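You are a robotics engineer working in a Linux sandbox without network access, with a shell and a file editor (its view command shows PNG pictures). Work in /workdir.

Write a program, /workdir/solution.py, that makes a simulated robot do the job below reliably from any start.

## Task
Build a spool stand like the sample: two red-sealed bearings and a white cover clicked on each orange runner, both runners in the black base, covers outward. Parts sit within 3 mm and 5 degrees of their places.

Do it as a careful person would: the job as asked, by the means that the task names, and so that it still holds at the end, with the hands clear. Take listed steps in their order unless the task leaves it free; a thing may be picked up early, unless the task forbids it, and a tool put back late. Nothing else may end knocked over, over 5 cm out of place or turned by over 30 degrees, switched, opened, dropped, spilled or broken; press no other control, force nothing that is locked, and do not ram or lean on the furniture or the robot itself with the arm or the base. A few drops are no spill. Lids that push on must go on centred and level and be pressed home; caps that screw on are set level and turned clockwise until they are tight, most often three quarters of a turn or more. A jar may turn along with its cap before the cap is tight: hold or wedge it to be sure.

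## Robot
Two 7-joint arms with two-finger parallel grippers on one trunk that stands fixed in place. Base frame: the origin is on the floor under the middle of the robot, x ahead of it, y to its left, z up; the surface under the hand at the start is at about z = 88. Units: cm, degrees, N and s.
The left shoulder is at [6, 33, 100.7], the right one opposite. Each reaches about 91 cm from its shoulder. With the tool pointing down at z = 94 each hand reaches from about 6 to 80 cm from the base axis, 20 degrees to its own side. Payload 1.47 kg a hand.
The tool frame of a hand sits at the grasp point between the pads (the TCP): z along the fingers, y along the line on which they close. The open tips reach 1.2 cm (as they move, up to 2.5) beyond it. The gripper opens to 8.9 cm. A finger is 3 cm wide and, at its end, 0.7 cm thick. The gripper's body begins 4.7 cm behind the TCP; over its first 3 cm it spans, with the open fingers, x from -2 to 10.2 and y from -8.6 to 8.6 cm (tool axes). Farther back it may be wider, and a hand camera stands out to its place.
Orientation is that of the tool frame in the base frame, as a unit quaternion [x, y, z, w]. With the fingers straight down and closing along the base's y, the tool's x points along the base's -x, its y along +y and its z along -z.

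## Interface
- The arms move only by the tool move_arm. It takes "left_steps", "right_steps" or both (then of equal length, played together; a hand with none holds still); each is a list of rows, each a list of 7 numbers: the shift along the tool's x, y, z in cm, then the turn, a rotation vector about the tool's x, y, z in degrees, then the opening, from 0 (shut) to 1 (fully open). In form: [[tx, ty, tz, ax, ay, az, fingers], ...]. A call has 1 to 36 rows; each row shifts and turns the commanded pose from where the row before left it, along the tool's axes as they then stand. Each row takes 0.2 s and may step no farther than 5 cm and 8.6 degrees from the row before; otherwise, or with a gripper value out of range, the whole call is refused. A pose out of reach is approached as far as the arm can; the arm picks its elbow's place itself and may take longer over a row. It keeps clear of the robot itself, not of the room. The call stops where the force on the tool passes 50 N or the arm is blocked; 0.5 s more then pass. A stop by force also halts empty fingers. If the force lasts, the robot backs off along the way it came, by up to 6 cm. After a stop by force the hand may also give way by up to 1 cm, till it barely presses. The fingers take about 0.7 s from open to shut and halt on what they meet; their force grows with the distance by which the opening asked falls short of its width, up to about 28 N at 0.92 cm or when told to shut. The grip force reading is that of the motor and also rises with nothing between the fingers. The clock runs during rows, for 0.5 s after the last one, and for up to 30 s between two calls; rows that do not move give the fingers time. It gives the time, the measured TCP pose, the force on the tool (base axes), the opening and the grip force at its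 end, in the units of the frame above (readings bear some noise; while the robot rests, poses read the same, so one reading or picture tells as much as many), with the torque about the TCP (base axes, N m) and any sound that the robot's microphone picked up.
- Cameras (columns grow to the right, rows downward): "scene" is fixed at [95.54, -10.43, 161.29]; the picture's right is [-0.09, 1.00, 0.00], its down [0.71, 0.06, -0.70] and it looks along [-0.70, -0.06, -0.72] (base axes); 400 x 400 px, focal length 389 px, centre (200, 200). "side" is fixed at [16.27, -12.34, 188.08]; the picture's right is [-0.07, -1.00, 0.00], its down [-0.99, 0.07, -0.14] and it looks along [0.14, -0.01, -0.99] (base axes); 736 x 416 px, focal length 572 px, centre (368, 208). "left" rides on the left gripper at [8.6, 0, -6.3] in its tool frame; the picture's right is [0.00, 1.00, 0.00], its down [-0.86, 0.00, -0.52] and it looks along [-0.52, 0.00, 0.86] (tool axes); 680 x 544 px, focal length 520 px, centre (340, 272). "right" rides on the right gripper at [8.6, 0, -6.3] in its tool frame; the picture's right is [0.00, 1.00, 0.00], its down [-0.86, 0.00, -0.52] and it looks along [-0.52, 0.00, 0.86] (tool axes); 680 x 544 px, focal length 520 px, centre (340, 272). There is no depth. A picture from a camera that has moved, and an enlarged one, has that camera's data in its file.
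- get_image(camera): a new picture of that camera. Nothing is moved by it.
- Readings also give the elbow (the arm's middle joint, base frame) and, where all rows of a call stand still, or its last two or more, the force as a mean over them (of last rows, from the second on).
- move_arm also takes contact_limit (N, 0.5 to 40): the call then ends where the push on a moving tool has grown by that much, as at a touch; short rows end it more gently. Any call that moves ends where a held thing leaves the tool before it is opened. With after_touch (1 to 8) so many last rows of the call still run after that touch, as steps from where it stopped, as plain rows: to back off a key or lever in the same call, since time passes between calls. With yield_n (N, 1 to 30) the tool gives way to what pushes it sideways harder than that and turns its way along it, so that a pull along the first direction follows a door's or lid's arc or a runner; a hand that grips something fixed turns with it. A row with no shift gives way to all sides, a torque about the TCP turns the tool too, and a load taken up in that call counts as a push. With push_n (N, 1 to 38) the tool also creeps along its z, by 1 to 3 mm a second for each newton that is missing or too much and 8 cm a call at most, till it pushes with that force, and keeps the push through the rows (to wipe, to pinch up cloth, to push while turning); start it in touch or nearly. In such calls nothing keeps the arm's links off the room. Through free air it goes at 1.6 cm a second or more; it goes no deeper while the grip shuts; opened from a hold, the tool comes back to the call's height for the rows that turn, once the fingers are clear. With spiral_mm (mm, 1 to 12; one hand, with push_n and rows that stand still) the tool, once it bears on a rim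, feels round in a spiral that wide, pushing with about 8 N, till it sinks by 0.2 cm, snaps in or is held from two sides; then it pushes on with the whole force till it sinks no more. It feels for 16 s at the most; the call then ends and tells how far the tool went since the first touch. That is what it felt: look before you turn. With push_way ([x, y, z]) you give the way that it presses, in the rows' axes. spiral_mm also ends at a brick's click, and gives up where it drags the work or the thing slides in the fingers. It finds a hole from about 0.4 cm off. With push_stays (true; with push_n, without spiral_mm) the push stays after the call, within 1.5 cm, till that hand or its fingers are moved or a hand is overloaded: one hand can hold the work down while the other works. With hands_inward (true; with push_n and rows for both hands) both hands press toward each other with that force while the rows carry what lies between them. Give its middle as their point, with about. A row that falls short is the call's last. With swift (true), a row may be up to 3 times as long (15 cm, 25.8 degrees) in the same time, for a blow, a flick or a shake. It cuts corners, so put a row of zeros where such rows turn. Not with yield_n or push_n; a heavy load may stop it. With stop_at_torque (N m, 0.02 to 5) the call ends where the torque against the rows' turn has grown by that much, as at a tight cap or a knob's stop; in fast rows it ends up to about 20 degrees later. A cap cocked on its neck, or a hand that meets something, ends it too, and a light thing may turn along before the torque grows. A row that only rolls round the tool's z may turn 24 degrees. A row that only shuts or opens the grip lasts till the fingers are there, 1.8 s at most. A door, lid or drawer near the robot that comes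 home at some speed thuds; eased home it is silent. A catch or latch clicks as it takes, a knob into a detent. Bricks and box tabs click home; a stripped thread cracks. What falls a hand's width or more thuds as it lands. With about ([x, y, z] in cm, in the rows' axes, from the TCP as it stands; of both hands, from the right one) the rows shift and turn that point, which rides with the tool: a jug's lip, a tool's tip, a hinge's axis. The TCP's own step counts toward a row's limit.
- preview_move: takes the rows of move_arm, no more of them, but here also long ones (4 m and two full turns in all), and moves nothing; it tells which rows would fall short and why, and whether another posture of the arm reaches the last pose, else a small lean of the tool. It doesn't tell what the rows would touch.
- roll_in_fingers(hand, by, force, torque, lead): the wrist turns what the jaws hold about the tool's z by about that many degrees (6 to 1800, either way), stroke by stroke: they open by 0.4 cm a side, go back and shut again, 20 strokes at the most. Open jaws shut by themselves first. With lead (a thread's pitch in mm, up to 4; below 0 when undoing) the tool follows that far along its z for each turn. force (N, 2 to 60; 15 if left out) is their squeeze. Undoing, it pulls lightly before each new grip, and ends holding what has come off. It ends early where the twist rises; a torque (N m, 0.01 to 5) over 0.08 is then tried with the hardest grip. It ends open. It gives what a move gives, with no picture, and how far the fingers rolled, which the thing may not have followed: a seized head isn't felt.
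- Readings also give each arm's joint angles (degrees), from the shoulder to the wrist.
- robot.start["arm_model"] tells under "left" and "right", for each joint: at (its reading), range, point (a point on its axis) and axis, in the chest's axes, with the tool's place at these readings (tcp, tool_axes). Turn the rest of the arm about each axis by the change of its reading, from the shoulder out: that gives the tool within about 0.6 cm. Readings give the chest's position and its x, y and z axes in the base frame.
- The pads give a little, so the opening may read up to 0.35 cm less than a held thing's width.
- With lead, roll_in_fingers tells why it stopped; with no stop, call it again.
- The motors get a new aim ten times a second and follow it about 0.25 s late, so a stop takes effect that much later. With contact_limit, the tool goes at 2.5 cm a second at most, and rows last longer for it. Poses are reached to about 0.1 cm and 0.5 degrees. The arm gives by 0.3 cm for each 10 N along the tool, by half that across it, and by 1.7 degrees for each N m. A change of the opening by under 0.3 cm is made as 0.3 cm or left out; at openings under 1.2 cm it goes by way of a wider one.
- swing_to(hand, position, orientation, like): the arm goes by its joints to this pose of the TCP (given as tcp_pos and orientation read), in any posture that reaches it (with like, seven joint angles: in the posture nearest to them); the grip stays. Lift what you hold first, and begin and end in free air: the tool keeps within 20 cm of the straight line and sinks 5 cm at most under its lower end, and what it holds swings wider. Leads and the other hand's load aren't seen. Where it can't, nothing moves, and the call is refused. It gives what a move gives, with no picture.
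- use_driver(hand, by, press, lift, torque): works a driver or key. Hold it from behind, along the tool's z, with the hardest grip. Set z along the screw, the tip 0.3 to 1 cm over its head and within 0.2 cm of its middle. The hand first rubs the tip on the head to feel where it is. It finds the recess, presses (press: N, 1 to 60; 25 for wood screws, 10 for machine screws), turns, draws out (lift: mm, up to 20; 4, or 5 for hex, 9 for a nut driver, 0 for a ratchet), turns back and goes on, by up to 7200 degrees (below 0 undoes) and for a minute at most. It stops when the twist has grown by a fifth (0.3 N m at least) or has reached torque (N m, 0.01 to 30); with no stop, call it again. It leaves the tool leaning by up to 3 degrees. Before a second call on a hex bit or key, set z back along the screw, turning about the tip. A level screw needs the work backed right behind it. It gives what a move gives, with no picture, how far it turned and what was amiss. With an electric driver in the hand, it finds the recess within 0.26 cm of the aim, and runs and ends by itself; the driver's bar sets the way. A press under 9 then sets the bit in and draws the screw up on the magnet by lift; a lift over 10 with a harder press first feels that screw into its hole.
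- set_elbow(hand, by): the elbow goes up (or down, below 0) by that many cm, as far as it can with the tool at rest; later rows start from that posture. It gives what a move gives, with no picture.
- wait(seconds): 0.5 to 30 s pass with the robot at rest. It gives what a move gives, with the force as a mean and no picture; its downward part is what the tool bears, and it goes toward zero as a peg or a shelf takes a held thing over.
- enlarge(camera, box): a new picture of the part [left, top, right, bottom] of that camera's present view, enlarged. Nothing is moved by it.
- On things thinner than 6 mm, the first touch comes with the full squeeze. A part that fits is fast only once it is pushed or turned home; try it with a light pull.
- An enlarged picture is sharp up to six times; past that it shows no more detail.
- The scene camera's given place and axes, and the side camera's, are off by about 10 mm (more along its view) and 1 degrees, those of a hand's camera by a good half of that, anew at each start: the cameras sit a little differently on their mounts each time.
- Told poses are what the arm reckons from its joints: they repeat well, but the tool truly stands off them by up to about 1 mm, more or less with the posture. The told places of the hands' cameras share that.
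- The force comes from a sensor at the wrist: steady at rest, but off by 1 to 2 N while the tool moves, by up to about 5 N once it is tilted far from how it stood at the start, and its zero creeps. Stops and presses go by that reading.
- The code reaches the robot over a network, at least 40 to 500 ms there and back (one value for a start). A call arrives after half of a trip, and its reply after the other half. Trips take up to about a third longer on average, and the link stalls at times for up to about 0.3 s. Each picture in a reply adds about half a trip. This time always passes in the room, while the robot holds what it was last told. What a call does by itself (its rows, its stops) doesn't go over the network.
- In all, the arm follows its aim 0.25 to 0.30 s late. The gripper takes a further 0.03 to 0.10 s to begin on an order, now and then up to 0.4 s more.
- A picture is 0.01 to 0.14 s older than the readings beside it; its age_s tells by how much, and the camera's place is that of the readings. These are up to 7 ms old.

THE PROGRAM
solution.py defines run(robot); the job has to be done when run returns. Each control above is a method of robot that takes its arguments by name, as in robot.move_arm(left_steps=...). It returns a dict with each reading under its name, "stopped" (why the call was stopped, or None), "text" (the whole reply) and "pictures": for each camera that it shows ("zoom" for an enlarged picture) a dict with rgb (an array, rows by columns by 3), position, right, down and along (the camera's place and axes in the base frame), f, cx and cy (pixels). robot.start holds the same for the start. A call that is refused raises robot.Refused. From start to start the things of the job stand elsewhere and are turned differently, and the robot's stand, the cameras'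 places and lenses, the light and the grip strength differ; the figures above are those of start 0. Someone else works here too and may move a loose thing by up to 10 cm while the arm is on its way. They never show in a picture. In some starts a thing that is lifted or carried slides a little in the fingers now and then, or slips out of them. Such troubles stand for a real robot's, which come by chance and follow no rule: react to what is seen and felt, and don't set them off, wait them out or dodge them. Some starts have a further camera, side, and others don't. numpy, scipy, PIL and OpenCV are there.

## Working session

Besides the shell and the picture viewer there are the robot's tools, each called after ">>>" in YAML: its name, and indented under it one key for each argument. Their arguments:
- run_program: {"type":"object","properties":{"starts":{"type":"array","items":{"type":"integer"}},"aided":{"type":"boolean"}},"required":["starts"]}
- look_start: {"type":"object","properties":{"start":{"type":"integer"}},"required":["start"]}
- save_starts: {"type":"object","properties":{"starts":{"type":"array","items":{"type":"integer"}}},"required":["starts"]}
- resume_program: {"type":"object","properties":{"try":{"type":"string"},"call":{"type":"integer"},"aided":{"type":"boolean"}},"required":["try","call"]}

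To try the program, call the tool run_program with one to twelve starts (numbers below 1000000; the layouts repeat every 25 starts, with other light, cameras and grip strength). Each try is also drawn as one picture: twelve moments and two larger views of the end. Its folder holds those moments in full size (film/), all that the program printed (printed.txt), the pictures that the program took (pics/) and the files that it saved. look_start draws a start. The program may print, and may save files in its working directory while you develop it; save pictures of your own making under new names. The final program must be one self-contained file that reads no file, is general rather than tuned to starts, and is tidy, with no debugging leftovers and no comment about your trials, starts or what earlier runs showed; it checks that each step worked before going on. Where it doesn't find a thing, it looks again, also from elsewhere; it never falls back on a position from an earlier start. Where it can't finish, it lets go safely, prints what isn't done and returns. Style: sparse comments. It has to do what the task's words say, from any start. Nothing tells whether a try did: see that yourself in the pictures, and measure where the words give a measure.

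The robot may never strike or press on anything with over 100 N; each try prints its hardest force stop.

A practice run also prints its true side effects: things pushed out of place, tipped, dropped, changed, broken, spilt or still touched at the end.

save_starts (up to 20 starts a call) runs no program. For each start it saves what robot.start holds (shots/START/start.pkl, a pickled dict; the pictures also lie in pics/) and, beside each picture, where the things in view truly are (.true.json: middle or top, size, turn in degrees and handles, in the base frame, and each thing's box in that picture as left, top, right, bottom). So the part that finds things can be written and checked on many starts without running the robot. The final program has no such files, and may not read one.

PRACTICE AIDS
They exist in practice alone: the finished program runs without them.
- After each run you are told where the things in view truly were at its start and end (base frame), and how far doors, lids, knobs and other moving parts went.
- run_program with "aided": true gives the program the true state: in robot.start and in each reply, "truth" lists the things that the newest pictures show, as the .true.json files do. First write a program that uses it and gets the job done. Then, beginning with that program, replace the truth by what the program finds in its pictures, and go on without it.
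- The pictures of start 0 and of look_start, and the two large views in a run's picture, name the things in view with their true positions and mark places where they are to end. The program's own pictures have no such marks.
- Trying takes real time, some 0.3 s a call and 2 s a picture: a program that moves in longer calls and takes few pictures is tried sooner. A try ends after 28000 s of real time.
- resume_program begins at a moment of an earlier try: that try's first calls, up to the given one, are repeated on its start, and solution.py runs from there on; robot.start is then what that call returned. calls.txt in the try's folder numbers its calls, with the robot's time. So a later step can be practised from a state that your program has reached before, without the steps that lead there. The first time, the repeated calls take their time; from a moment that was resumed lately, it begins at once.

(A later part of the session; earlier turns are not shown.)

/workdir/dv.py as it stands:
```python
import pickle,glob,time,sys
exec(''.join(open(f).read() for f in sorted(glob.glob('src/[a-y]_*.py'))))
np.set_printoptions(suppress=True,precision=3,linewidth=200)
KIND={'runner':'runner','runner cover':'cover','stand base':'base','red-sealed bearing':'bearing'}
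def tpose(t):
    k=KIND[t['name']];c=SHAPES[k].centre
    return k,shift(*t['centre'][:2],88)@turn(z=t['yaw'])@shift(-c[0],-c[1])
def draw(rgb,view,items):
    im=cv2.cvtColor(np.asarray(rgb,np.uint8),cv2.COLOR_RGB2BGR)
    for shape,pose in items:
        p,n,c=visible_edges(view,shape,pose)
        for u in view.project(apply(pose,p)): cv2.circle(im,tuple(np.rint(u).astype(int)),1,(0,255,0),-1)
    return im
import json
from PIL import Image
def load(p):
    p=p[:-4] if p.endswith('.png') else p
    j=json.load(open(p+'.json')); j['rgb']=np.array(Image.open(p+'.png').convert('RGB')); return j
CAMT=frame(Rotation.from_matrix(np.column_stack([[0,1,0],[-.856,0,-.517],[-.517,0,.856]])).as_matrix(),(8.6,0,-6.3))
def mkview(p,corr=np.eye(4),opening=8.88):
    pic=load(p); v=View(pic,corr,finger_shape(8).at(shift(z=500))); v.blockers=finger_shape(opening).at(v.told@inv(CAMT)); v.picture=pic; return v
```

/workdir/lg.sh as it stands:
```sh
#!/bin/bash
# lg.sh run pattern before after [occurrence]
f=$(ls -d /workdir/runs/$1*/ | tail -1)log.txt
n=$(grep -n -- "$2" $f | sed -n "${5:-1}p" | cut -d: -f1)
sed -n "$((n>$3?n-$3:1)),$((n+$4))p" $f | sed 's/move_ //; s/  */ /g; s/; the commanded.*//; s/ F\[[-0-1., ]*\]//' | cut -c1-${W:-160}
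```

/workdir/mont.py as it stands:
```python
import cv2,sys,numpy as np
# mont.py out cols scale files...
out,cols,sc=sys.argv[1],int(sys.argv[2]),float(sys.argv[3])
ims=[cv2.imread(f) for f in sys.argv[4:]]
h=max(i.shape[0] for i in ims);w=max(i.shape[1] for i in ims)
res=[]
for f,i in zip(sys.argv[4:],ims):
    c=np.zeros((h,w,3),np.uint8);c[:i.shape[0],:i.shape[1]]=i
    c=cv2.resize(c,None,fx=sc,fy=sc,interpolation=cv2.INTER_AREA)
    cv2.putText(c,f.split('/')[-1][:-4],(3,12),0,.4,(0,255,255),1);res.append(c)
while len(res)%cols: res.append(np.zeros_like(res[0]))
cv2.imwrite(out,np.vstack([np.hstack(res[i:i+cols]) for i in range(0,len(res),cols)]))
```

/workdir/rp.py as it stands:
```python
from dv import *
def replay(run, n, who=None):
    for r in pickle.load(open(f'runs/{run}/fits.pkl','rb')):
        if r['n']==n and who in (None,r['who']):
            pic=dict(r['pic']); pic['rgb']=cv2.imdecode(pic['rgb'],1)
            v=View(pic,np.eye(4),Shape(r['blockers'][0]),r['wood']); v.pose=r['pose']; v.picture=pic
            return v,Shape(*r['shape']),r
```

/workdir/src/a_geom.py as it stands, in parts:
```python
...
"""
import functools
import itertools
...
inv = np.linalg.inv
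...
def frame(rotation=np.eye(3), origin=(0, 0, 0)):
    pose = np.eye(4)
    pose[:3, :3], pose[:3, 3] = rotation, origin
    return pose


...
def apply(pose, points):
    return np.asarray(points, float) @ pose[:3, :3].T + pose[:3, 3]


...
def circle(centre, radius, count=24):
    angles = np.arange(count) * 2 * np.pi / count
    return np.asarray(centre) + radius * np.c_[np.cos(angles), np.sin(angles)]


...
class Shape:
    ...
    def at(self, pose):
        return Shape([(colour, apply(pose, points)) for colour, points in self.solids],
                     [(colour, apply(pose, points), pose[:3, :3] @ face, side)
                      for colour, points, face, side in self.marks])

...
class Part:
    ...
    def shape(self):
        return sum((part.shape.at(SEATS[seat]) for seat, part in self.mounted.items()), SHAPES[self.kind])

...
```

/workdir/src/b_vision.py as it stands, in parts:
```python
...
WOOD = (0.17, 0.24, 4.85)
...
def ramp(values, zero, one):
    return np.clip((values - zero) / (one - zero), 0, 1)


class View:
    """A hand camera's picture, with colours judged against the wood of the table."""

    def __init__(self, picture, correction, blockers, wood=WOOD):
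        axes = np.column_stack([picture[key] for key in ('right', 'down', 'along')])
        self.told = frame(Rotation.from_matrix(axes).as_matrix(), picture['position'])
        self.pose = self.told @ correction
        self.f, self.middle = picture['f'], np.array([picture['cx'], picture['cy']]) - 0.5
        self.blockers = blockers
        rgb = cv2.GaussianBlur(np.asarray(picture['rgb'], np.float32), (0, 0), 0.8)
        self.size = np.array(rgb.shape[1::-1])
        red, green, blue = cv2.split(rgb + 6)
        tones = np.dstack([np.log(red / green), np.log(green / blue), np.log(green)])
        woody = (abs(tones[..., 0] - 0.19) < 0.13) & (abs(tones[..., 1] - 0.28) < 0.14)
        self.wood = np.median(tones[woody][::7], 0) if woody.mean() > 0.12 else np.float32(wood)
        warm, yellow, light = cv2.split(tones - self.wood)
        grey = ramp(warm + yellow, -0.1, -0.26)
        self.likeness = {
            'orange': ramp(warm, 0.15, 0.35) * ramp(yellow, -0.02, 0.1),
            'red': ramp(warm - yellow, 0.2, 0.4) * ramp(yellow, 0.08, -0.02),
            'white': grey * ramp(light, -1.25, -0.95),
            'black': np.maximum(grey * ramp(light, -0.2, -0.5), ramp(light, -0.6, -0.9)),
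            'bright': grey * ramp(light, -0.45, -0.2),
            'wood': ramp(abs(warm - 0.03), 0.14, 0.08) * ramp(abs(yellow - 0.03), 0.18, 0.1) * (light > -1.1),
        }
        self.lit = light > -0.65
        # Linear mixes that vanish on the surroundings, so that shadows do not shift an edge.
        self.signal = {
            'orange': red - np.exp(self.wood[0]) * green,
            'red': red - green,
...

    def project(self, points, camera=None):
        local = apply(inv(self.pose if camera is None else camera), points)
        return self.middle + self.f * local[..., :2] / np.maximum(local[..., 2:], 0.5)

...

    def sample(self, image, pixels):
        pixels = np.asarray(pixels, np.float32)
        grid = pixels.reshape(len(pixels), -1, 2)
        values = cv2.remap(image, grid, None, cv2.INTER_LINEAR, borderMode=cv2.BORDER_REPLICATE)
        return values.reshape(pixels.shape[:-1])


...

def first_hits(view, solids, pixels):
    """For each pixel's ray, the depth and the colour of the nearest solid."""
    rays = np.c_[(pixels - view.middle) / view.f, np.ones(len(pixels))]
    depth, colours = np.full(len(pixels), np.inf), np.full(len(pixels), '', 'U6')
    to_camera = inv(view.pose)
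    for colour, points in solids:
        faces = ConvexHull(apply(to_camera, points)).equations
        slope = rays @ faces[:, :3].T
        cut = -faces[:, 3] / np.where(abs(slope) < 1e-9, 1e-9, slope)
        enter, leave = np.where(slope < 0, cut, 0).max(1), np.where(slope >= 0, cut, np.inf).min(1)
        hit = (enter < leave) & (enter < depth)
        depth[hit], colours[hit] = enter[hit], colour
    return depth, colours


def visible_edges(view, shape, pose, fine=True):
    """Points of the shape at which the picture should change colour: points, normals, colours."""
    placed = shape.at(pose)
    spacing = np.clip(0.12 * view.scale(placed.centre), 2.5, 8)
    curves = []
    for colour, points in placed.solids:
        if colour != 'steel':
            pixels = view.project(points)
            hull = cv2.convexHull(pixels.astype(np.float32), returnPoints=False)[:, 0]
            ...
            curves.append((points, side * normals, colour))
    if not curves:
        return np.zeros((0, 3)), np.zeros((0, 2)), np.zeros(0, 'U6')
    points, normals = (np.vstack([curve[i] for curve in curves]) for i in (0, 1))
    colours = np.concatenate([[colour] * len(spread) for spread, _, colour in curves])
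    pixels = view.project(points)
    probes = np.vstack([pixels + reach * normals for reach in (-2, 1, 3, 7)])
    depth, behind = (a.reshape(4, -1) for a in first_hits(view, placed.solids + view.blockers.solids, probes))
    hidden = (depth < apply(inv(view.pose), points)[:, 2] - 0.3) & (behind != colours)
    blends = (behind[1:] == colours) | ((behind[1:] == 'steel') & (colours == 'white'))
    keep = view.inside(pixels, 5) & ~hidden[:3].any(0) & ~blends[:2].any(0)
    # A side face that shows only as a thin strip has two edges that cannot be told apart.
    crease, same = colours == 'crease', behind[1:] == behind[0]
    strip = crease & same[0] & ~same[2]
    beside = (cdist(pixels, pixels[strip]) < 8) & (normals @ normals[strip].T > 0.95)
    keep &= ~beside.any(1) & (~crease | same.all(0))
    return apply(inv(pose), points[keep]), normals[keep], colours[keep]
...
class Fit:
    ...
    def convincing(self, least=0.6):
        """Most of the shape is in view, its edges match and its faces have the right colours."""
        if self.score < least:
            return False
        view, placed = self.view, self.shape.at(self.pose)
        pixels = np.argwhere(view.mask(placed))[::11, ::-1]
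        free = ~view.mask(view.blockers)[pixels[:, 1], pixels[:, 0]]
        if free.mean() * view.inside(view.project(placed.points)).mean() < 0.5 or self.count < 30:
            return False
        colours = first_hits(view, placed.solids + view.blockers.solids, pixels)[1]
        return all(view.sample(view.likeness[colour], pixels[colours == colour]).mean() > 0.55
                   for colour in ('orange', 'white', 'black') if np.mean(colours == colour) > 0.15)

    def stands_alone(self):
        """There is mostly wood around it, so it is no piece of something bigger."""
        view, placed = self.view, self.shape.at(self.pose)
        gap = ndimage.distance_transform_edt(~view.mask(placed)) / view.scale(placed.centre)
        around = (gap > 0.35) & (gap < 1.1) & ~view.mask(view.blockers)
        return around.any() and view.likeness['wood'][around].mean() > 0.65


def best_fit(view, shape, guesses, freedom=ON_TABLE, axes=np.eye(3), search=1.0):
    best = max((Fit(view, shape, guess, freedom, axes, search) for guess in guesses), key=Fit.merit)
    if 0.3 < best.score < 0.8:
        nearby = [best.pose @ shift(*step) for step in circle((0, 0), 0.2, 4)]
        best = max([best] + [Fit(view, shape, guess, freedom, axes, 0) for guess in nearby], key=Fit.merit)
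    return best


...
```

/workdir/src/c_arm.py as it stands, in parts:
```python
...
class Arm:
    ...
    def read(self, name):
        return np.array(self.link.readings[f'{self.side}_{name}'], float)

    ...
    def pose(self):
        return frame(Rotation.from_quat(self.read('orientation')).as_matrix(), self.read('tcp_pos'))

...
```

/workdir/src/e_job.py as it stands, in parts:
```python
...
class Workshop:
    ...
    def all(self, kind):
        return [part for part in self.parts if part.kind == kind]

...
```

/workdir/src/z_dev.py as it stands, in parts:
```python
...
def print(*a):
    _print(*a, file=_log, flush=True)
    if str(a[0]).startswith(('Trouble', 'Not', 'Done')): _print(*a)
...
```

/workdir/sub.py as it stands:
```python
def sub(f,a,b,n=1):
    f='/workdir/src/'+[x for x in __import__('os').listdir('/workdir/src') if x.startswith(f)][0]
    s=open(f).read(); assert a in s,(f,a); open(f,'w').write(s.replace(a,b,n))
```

```bash
cd /workdir && grep -h -B1 "pressed" runs/013_start*/log.txt | grep -v "^--" | sed 's/move_ //; s/  */ /g; s/; the commanded.*//' | cut -c1-190; grep -h "  gap" runs/013_start*/log.txt | awk '{printf "%s ",$2}'; echo; grep -h "snap" runs/013_start*/log.txt | sed 's/move_ //; s/  */ /g; s/; the commanded.*//' | cut -c1-150
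```

```text
 #106 202.6 r (52.92,1.20,93.13 y63.9 t179.7) F[0.5, 0.1, 1.2] w0.0 j7=-23 e-26,126 28 TOUCH {'heard': 'snap'}
 pressed 28 -0.22
 #207 360.6 r (53.78,12.92,93.09 y61.4 t178.9) F[-3.0, -3.2, 23.4] w0.0 j7=-12 e-19,119 28 {'heard': 'snap'}
 pressed 28 -0.203
 #117 215.4 l (34.69,19.01,93.14 y-37.1 t179.3) F[-1.0, 0.7, 3.0] w0.0 j7=-26 e29,128 28 TOUCH {'heard': 'snap'}
 pressed 28 -0.14
 #183 310.1 l (46.70,12.90,93.08 y-108.0 t179.4) F[-0.3, 0.5, 2.5] w0.0 j7=-57 e42,127 28 TOUCH {'heard': 'snap'}
 pressed 28 -0.123
 #109 234.2 r (55.47,-1.55,92.99 y-0.6 t179.6) F[-0.1, -0.1, 2.3] w0.0 j7=17 e-17,124 28 TOUCH {'heard': 'snap'}
 pressed 28 -0.235
 #109 218.4 r (37.05,5.36,93.15 y68.1 t179.6) F[-0.3, -0.3, 1.9] w0.0 j7=-7 e-30,129 28 TOUCH {'heard': 'snap'}
 pressed 28 -0.142
 #196 378.9 r (43.99,16.19,93.19 y91.3 t179.9) F[0.3, 0.1, 1.2] w0.0 j7=-21 e-22,120 28 TOUCH {'heard': 'snap'}
 pressed 28 -0.146
 #108 198.4 r (57.30,-0.18,93.02 y-4.7 t178.9) F[-4.9, -4.1, 25.0] w0.0 j7=44 e-26,124 28 {'heard': 'snap'}
 pressed 28 -0.25
 #192 321.4 r (52.19,7.72,93.04 y74.2 t179.2) F[-0.7, -0.2, 1.3] w0.0 j7=-24 e-23,123 28 TOUCH {'heard': 'snap'}
 pressed 28 -0.238
 #109 231.2 r (55.14,-8.86,93.12 y72.6 t179.4) F[-0.8, 0.1, 1.3] w0.0 j7=-42 e-29,127 28 stopped in row 20 (right hand): the force on the tool passed its limit at 50 N (the readings are from
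 pressed 28 -0.148
 #193 373.1 r (54.27,4.10,93.12 y77.2 t179.2) F[-0.8, -0.2, 1.2] w0.0 j7=-33 e-24,124 28 TOUCH {'heard': 'snap', 'stops so far': '1, the hardest at 50 N'}
 pressed 28 -0.156
0.035 0.044 0.077 0.071 0.159 -0.03 -0.036 0.236 0.073 0.047 0.091 0.191 0.049 0.027 0.152 0.122 0.056 0.022 0.093 0.132 0.051 0.117 0.042 0.128 0.057 0.009 0.112 1.308 1.232 0.134 0.017 0.013 0.022 0.131 0.081 0.066 0.068 0.139 0.036 0.092 0.095 0.054 0.101 0.21 0.087 0.044 0.107 0.151 0.045 
 #106 202.6 r (52.92,1.20,93.13 y63.9 t179.7) F[0.5, 0.1, 1.2] w0.0 j7=-23 e-26,126 28 TOUCH {'heard': 'snap'}
 #207 360.6 r (53.78,12.92,93.09 y61.4 t178.9) F[-3.0, -3.2, 23.4] w0.0 j7=-12 e-19,119 28 {'heard': 'snap'}
 #117 215.4 l (34.69,19.01,93.14 y-37.1 t179.3) F[-1.0, 0.7, 3.0] w0.0 j7=-26 e29,128 28 TOUCH {'heard': 'snap'}
 #183 310.1 l (46.70,12.90,93.08 y-108.0 t179.4) F[-0.3, 0.5, 2.5] w0.0 j7=-57 e42,127 28 TOUCH {'heard': 'snap'}
 #109 234.2 r (55.47,-1.55,92.99 y-0.6 t179.6) F[-0.1, -0.1, 2.3] w0.0 j7=17 e-17,124 28 TOUCH {'heard': 'snap'}
 #109 218.4 r (37.05,5.36,93.15 y68.1 t179.6) F[-0.3, -0.3, 1.9] w0.0 j7=-7 e-30,129 28 TOUCH {'heard': 'snap'}
 #196 378.9 r (43.99,16.19,93.19 y91.3 t179.9) F[0.3, 0.1, 1.2] w0.0 j7=-21 e-22,120 28 TOUCH {'heard': 'snap'}
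 #108 198.4 r (57.30,-0.18,93.02 y-4.7 t178.9) F[-4.9, -4.1, 25.0] w0.0 j7=44 e-26,124 28 {'heard': 'snap'}
 #192 321.4 r (52.19,7.72,93.04 y74.2 t179.2) F[-0.7, -0.2, 1.3] w0.0 j7=-24 e-23,123 28 TOUCH {'heard': 'snap'}
 #109 231.2 r (55.14,-8.86,93.12 y72.6 t179.4) F[-0.8, 0.1, 1.3] w0.0 j7=-42 e-29,127 28 stopped in row 20 (right hand): the force on the tool passed 
 #193 373.1 r (54.27,4.10,93.12 y77.2 t179.2) F[-0.8, -0.2, 1.2] w0.0 j7=-33 e-24,124 28 TOUCH {'heard': 'snap', 'stops so far': '1, the hardest at 50
```

```bash
cd /workdir && ./lg.sh 013_start2 "does not sit" 22 6 1; ./lg.sh 013_start2 "met something" 8 8 1;  ./lg.sh 013_start4 "met something" 8 8 1 2>/dev/null | head -0
```

```text
 fit#214 measure_hold (54.07,-3.97,95.47 y179.6 t45.5) d[ 0.05 -0.29 0.09][-0.45 -0.48 -0.18] s0.64 n111
 fit#214 measure_hold (54.07,-3.97,95.47 y179.6 t45.5) d[-0.75 -0.29 0.09][-0.49 -0.48 -0.17] s0.63 n109
> mount R base(53.17,-19.01,88.00 y178.8 t0.0) slot 1
 #215 375.1 r (54.69,-27.37,101.86 y-0.7 t179.4) F[0.0, -0.1, -0.8] w2.73 j7=8 e-32,130 
 fit#216 sight (52.97,-18.99,87.99 y178.7 t0.0) d[ 0.2 -0.02 -0.01][ 0. 0. -0.09] s0.69 n389
 fit#217 measure_hold (53.91,-28.68,98.01 y179.1 t90.2) d[-0. 0.03 -0.02][0.12 0.25 0.2 ] s0.78 n137
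 #218 378.3 r (53.75,-16.72,95.32 y-0.8 t179.5) F[0.3, -0.3, -0.9] w2.73 j7=22 e-31,129 
 fit#219 measure_hold (52.98,-18.01,91.51 y179.0 t90.2) d[0.01 0.05 0.01][ 0.03 -0.01 0.1 ] s0.73 n127
 #220 380.2 r (53.79,-16.87,94.67 y-1.3 t179.5) F[0.4, -0.4, -1.1] w2.73 j7=22 e-31,129 
 #221 381.4 r (53.70,-16.77,94.65 y-1.3 t179.5) F[0.2, -0.5, -1.0] w2.73 j7=22 e-31,129 
 #222 382.7 r (53.84,-16.79,94.68 y-0.8 t179.8) F[0.5, 0.1, -1.0] w2.73 j7=22 e-31,129 
 #223 386.3 r (53.86,-16.70,93.42 y-1.0 t179.7) F[0.0, -0.3, 0.4] w2.73 j7=22 e-31,129 8 TOUCH 
 gap 0.122
 #224 389.0 r (53.90,-16.70,93.42 y-1.0 t179.7) F[-0.1, -0.1, 0.5] w2.73 j7=22 e-31,129 18 TOUCH 
 #225 390.1 r (53.79,-16.76,93.35 y-1.0 t179.7) F[0.1, -0.5, 0.0] w3.4 j7=22 e-31,129 
 #226 391.1 r (53.79,-16.77,97.82 y-1.0 t179.7) F[0.2, -0.5, -0.3] w3.4 j7=22 e-31,129 
 #227 392.7 r (51.69,-18.90,101.74 y-1.0 t179.7) F[0.2, -0.2, -0.1] w3.4 j7=18 e-31,130 
 fit#228 sight (53.19,-18.91,88.14 y178.7 t0.0) d[-0.22 -0.09 0.15][0. 0. 0.04] s0.66 n379
 fit#228 sits (53.05,-17.82,89.36 y178.9 t88.4) d[ 0.16 -0.28 0.14][-1.64 0.21 0.08] s0.84 n165
 #229 395.5 r (51.93,-18.85,101.88 y-1.0 t179.7) F[0.0, -0.5, 0.1] w3.4 j7=18 e-31,130 
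 fit#230 sight (53.16,-18.92,88.14 y178.7 t0.0) d[ 0.03 0.01 -0.01][ 0. 0. -0.04] s0.64 n366
 fit#230 sits (52.97,-17.85,89.28 y179.2 t88.9) d[ 0.21 -0.36 0.11][-1.06 0.52 1.41] s0.89 n140
Trouble: a runner does not sit where it should
> find runner(53.18,-17.97,89.64 y178.7 t90.0)
 #231 398.5 r (51.93,-18.85,101.88 y-1.0 t179.7) F[-0.1, -0.5, 0.3] w8.88 j7=18 e-31,130 
 #232 400.2 r (52.05,-19.28,101.89 y16.6 t179.8) F[0.0, -0.2, -0.2] w8.88 j7=0 e-31,130 
 fit#233 sits (53.21,-17.96,89.67 y178.9 t89.5) d[-0.02 0.04 0.02][-0.48 0.21 -0.94] s0.80 n229
> stand_up runner(44.63,13.46,88.03 y-107.9 t0.0)
> pick L runner(44.63,13.46,88.03 y-107.9 t0.0) grip(w4.05 lean0 x4.2)
> pick L cover(42.20,-5.56,88.00 y-7.1 t0.0) grip(w3.68 lean0 x0.0)
 #84 162.3 l (30.07,35.02,114.02 y0.0 t180.0) F[0.0, 0.0, 0.2] w6.0 j7=-0 e34,126 
 #85 166.4 r (29.76,-35.03,114.16 y-0.2 t179.8) F[0.0, -0.1, -0.2] w2.88 j7=-1 e-34,126 
 #86 170.1 l (41.38,-3.56,99.45 y-6.9 t179.6) F[-0.2, 0.0, 0.2] w6.0 j7=42 e28,129 
 fit#87 sight (42.16,-5.60,87.97 y-7.1 t0.0) d[-0.04 -0.04 -0.03][0. 0. 0.01] s0.96 n281
 #88 171.4 l (41.38,-3.54,99.47 y-6.9 t179.7) F[-0.2, -0.1, 0.2] w4.8 j7=42 e28,129 
 #89 172.5 l (42.50,-3.75,95.56 y-6.9 t179.9) F[-0.4, -0.3, 0.5] w4.8 j7=43 e28,129 
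 #90 175.6 l (42.48,-3.82,91.08 y-7.5 t179.4) F[0.1, 0.2, 1.4] w4.8 j7=44 e27,128 7 TOUCH 
Trouble: the left hand met something on its way
> pick L cover(42.16,-5.60,87.97 y-7.1 t0.0) grip(w3.68 lean0 x-0.0)
 #91 176.8 l (42.40,-3.87,91.04 y-7.5 t179.3) F[-0.1, -0.1, 0.3] w6.0 j7=44 e27,128 
 #92 177.7 l (42.44,-3.83,94.02 y-7.5 t179.3) w6.0 j7=43 e27,128 
 #93 179.2 l (41.09,-3.65,99.47 y-7.0 t179.7) w6.0 j7=42 e28,129 
 fit#94 sight (42.16,-5.60,87.97 y-7.1 t0.0) d[ 0. -0. 0.][ 0. 0. -0.] s0.00 n0
Trouble: a cover has moved
> pick L cover(37.83,-9.71,87.95 y-6.4 t0.0) grip(w3.68 lean0 x0.0)
 #95 181.3 l (36.78,-7.76,99.52 y-6.5 t179.8) F[-0.1, -0.1, 0.2] w6.0 j7=50 e27,129 
```

```bash
cd /workdir && python3 mont.py v/m.png 2 1 runs/013_start2/fit0216.jpg runs/013_start2/fit0228.jpg
```

```text
(no output)
```

View /workdir/v/m.png

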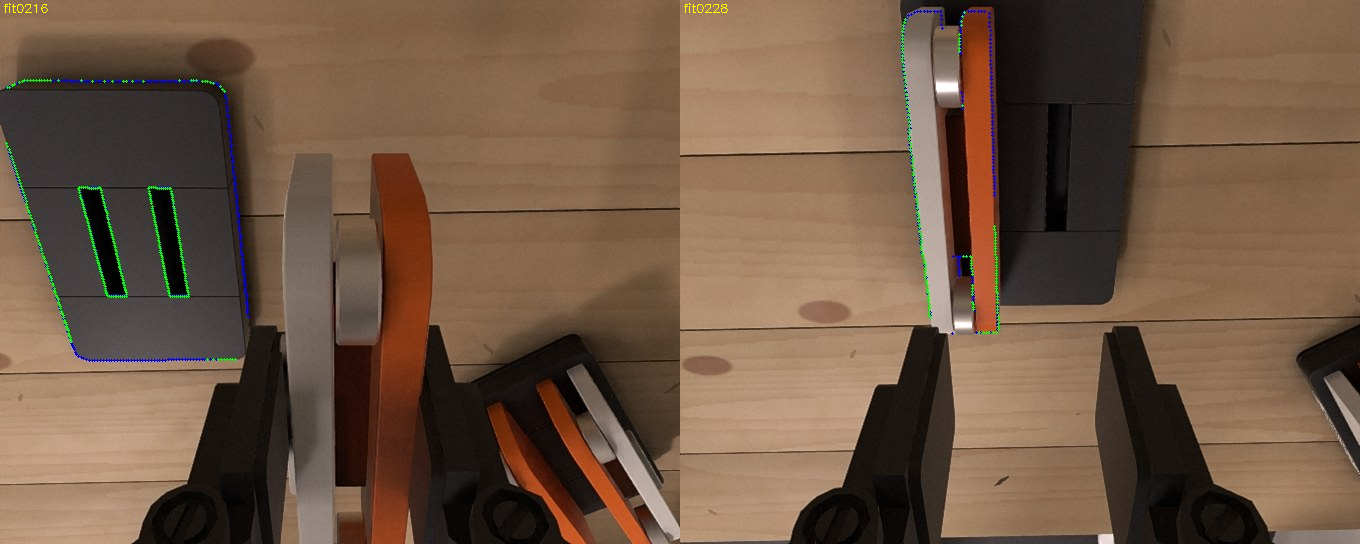

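```bash
cd /workdir && cat >> rp.py <<'E'
def show(v,fit,box,k=3):
    im=cv2.cvtColor(np.asarray(v.picture['rgb'],np.uint8),cv2.COLOR_RGB2BGR)
    im=cv2.resize(np.uint8(255*(im[box[1]:box[3],box[0]:box[2]]/255.)**0.7),None,fx=k,fy=k,interpolation=cv2.INTER_CUBIC)
    P=lambda u: tuple(int(x) for x in np.rint((u-box[:2]+0.5)*k-0.5))
    for u in v.project(apply(fit.pose,visible_edges(v,fit.shape,fit.pose)[0])): cv2.circle(im,P(u),1,(255,0,0),-1)
    if fit.count:
        for u in fit.targets: cv2.circle(im,P(u),1,(0,255,0),-1)
    return im
E
python3 - <<'E'
from rp import *
v,sh,r=replay('013_start2',216,'sight'); fit=best_fit(v,sh,r['guesses'],*r['a'],**r['k']); print(fit.score,fit.count,fit.pose[:3,3])
a=show(v,fit,np.array([0,50,270,380]))
v,sh,r=replay('013_start2',228,'sits'); fit=best_fit(v,sh,r['guesses'],*r['a'],**r['k']); print(fit.score,fit.count,fit.pose[:3,3], len(visible_edges(v,sh,fit.pose)[0]))
b=show(v,fit,np.array([200,0,470,330]))
cv2.imwrite('v/m.png',np.hstack([a,b]))
E
```

```text
0.6884955752212389 389 [ 52.97  -18.992  87.989]
0.8418367346938775 165 [ 53.054 -17.82   89.361] 237
```

View /workdir/v/m.png

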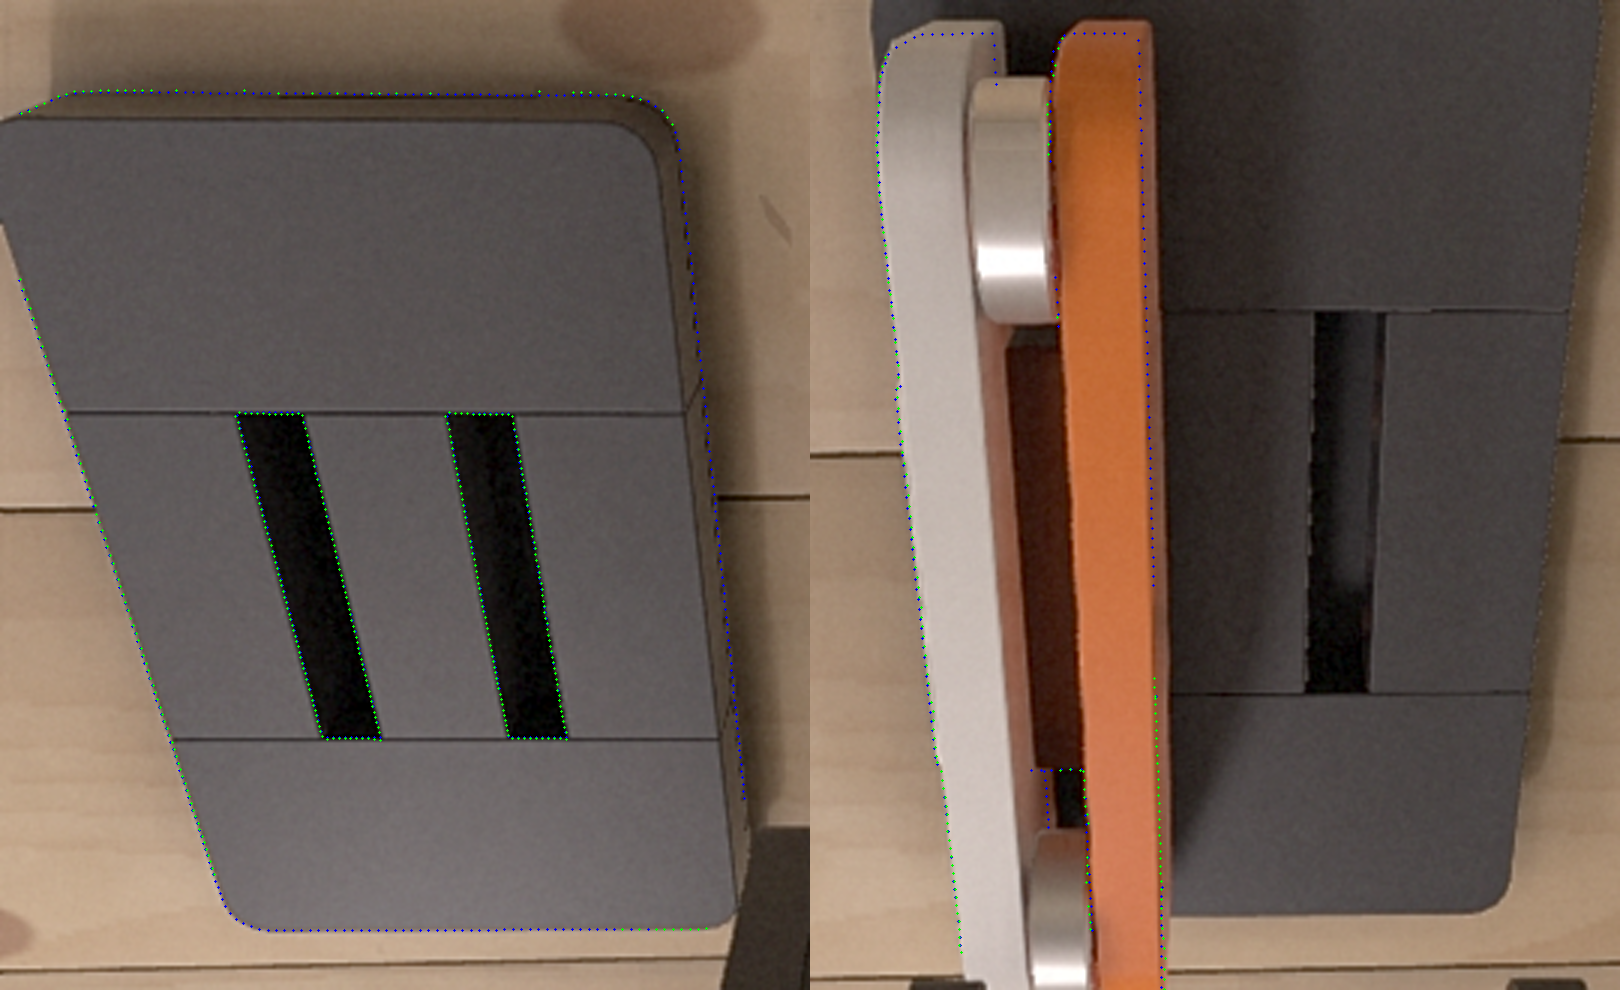

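```bash
cd /workdir && cp -r src src_bak013 && python3 - <<'E'
from sub import sub
# ---- vision
sub('b', '''class View:
    """A hand camera's picture, with colours judged against the wood of the table."""

    def __init__(self, picture, correction, blockers, wood=WOOD):
        axes = np.column_stack([picture[key] for key in ('right', 'down', 'along')])
        self.told = frame(Rotation.from_matrix(axes).as_matrix(), picture['position'])
        self.pose = self.told @ correction
        self.f, self.middle = picture['f'], np.array([picture['cx'], picture['cy']]) - 0.5
        self.blockers = blockers
        rgb = cv2.GaussianBlur(np.asarray(picture['rgb'], np.float32), (0, 0), 0.8)
        self.size = np.array(rgb.shape[1::-1])
''', '''def told_pose(picture):
    axes = np.column_stack([picture[key] for key in ('right', 'down', 'along')])
    return frame(Rotation.from_matrix(axes).as_matrix(), picture['position'])


class Camera:
    """The lens of a picture, set at a pose, with the things that may stand in its view."""

    def __init__(self, picture, pose, blockers):
        self.pose, self.blockers = pose, blockers
        self.f, self.middle = picture['f'], np.array([picture['cx'], picture['cy']]) - 0.5
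        self.size = np.array(np.shape(picture['rgb'])[1::-1])

    def project(self, points, camera=None):
        local = apply(inv(self.pose if camera is None else camera), points)
        return self.middle + self.f * local[..., :2] / np.maximum(local[..., 2:], 0.5)

    def depth(self, points):
        return apply(inv(self.pose), points)[..., 2]

    def on_plane(self, pixels, z):
        rays = np.c_[(pixels - self.middle) / self.f, np.ones(len(pixels))] @ self.pose[:3, :3].T
        return self.pose[:3, 3] + rays * (z - self.pose[2, 3]) / np.minimum(rays[:, 2:], -0.05)

    def scale(self, point):
        return self.f / max(self.depth(point), 1.0)

    def inside(self, pixels, margin=0):
        return np.all((pixels >= margin) & (pixels <= self.size - 1 - margin), -1)

    def mask(self, shape):
        mask = np.zeros(self.size[::-1], np.uint8)
        for _, points in shape.solids:
            if self.depth(points).min() > 1:
                cv2.fillConvexPoly(mask, cv2.convexHull(np.rint(self.project(points)).astype(np.int32)), 1)
        return mask > 0

    def first_hits(self, solids, pixels):
        """For each pixel's ray, the depth and the colour of the nearest solid."""
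        rays = np.c_[(pixels - self.middle) / self.f, np.ones(len(pixels))]
        depth, colours = np.full(len(pixels), np.inf), np.full(len(pixels), '', 'U6')
        to_camera = inv(self.pose)
        for colour, points in solids:
            faces = ConvexHull(apply(to_camera, points)).equations
            slope = rays @ faces[:, :3].T
            cut = -faces[:, 3] / np.where(abs(slope) < 1e-9, 1e-9, slope)
            enter, leave = np.where(slope < 0, cut, 0).max(1), np.where(slope >= 0, cut, np.inf).min(1)
            hit = (enter < leave) & (enter < depth)
            depth[hit], colours[hit] = enter[hit], colour
        return depth, colours

    def share_seen(self, shape, pose):
        """How much of the shape lies in the picture and behind nothing."""
        grid = np.array(list(itertools.product(np.linspace(0.04, 0.96, 7), np.linspace(0.1, 0.9, 4), (0.2, 0.9))))
        points = apply(pose, shape.points.min(0) + grid * np.ptp(shape.points, axis=0))
        pixels = self.project(points)
        free = self.first_hits(self.blockers.solids, pixels)[0] > self.depth(points) - 0.5
        return np.mean(self.inside(pixels, 12) & free)


class View(Camera):
    """A hand camera's picture, with colours judged against the wood of the table."""

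    def __init__(self, picture, correction, blockers, wood=WOOD):
        self.picture, self.told = picture, told_pose(picture)
        super().__init__(picture, self.told @ correction, blockers)
        rgb = cv2.GaussianBlur(np.asarray(picture['rgb'], np.float32), (0, 0), 0.8)
''')
s=open('src/b_vision.py').read()
a=s.index("    def project(self, points, camera=None):", s.index("class View")); b=s.index("    def sample(self")
s=s[:a]+'''    def behind(self, shapes):
        """The same view, with these shapes in its way as well."""
        view = copy.copy(self)
        view.blockers = sum(shapes, self.blockers)
        return view

'''+s[b:]
a=s.index("def first_hits(view"); b=s.index("def visible_edges")
s=s[:a]+s[b:]
s=s.replace("first_hits(view, ","view.first_hits(").replace("apply(inv(view.pose), points)[:, 2] - 0.3","view.depth(points) - 0.3")
a=s.index("        if self.score < least:"); b=s.index("    def stands_alone")
s=s[:a]+'''        view, placed = self.view, self.shape.at(self.pose)
        if self.score < least or self.count < 30 or view.share_seen(self.shape, self.pose) < 0.4:
            return False
        pixels = np.argwhere(view.mask(placed))[::11, ::-1]
        colours = view.first_hits(placed.solids + view.blockers.solids, pixels)[1]
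        return all(view.sample(view.likeness[colour], pixels[colours == colour]).mean() > 0.55
                   for colour, share in (('orange', 0.15), ('black', 0.15), ('white', 0.45))
                   if np.mean(colours == colour) > share)

'''+s[b:]
open('src/b_vision.py','w').write(s)
sub('a','import functools','import copy\nimport functools')
sub('b',"grey * ramp(light, -0.2, -0.5)","grey * ramp(light, 0.0, -0.3)")
E
cat t4.py | head -40; time python3 t4.py 2>&1 | tail -8
```

```text
from dv import *
import json
data=[]
for s in range(25):
    d=pickle.load(open(f'shots/{s}/start.pkl','rb'))
    for h in('left','right'): data.append((f'{s}{h}',d['pictures'][h],frame(Rotation.from_quat(d[h+'_orientation']).as_matrix(),d[h+'_tcp_pos']),json.load(open(f'shots/{s}/pics/000_{h}.true.json'))['things']))
for f in glob.glob('runs/006*/shots.pkl'):
    for i,s in enumerate(pickle.load(open(f,'rb'))): data.append((f'{f[9:16]} {i}',s['pic'],s['T'][s['h']],s['truth']))
sc={};t0=time.time()
for n,p,T,th in data:
    v=View(p,np.eye(4),finger_shape(8.88).at(T));fm=v.mask(v.blockers)
    tr=[tpose(t) for t in th if t['name'] in KIND]
    for k in SHAPES:
        fs=[f for f in detect(v,Part(k),88,(3,3,1,1,1,30)) if k=="bearing" or f.stands_alone()];used=set()
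        for kk,P in tr:
            if kk!=k:continue
            px=v.project(apply(P,SHAPES[k].points));vis=v.inside(px,20).all() and not v.sample(np.uint8(fm),px).any()
            m=[i for i,F in enumerate(fs) if norm((F.pose-P)[:2,3])<2.5 and (k in('bearing','base') or abs(wrap(heading(F.pose[:3,0])-heading(P[:3,0])))<8)]
            used|=set(m)
            if m: sc.setdefault(k,[]).append(fs[m[0]].score)
            elif vis: print('miss',n,k,px.mean(0))
        for i,F in enumerate(fs):
            if i not in used: print('false',n,k,F.pose[:3,3],round(F.score,2),F.count)
for k,v in sc.items():print(k,len(v),np.percentile(v,[0,5,25,50]))
print((time.time()-t0)/len(data))
miss 7right runner [499.189 431.94 ]
miss start0/ 10 cover [287.24  242.149]
runner 114 [0.756 0.839 0.919 0.94 ]
cover 118 [0.636 0.763 0.863 0.947]
bearing 251 [0.613 1.    1.    1.   ]
base 48 [0.738 0.756 0.889 0.956]
0.5508666483323965
real	1m14.798s
user	1m54.229s
sys	0m0.910s
```

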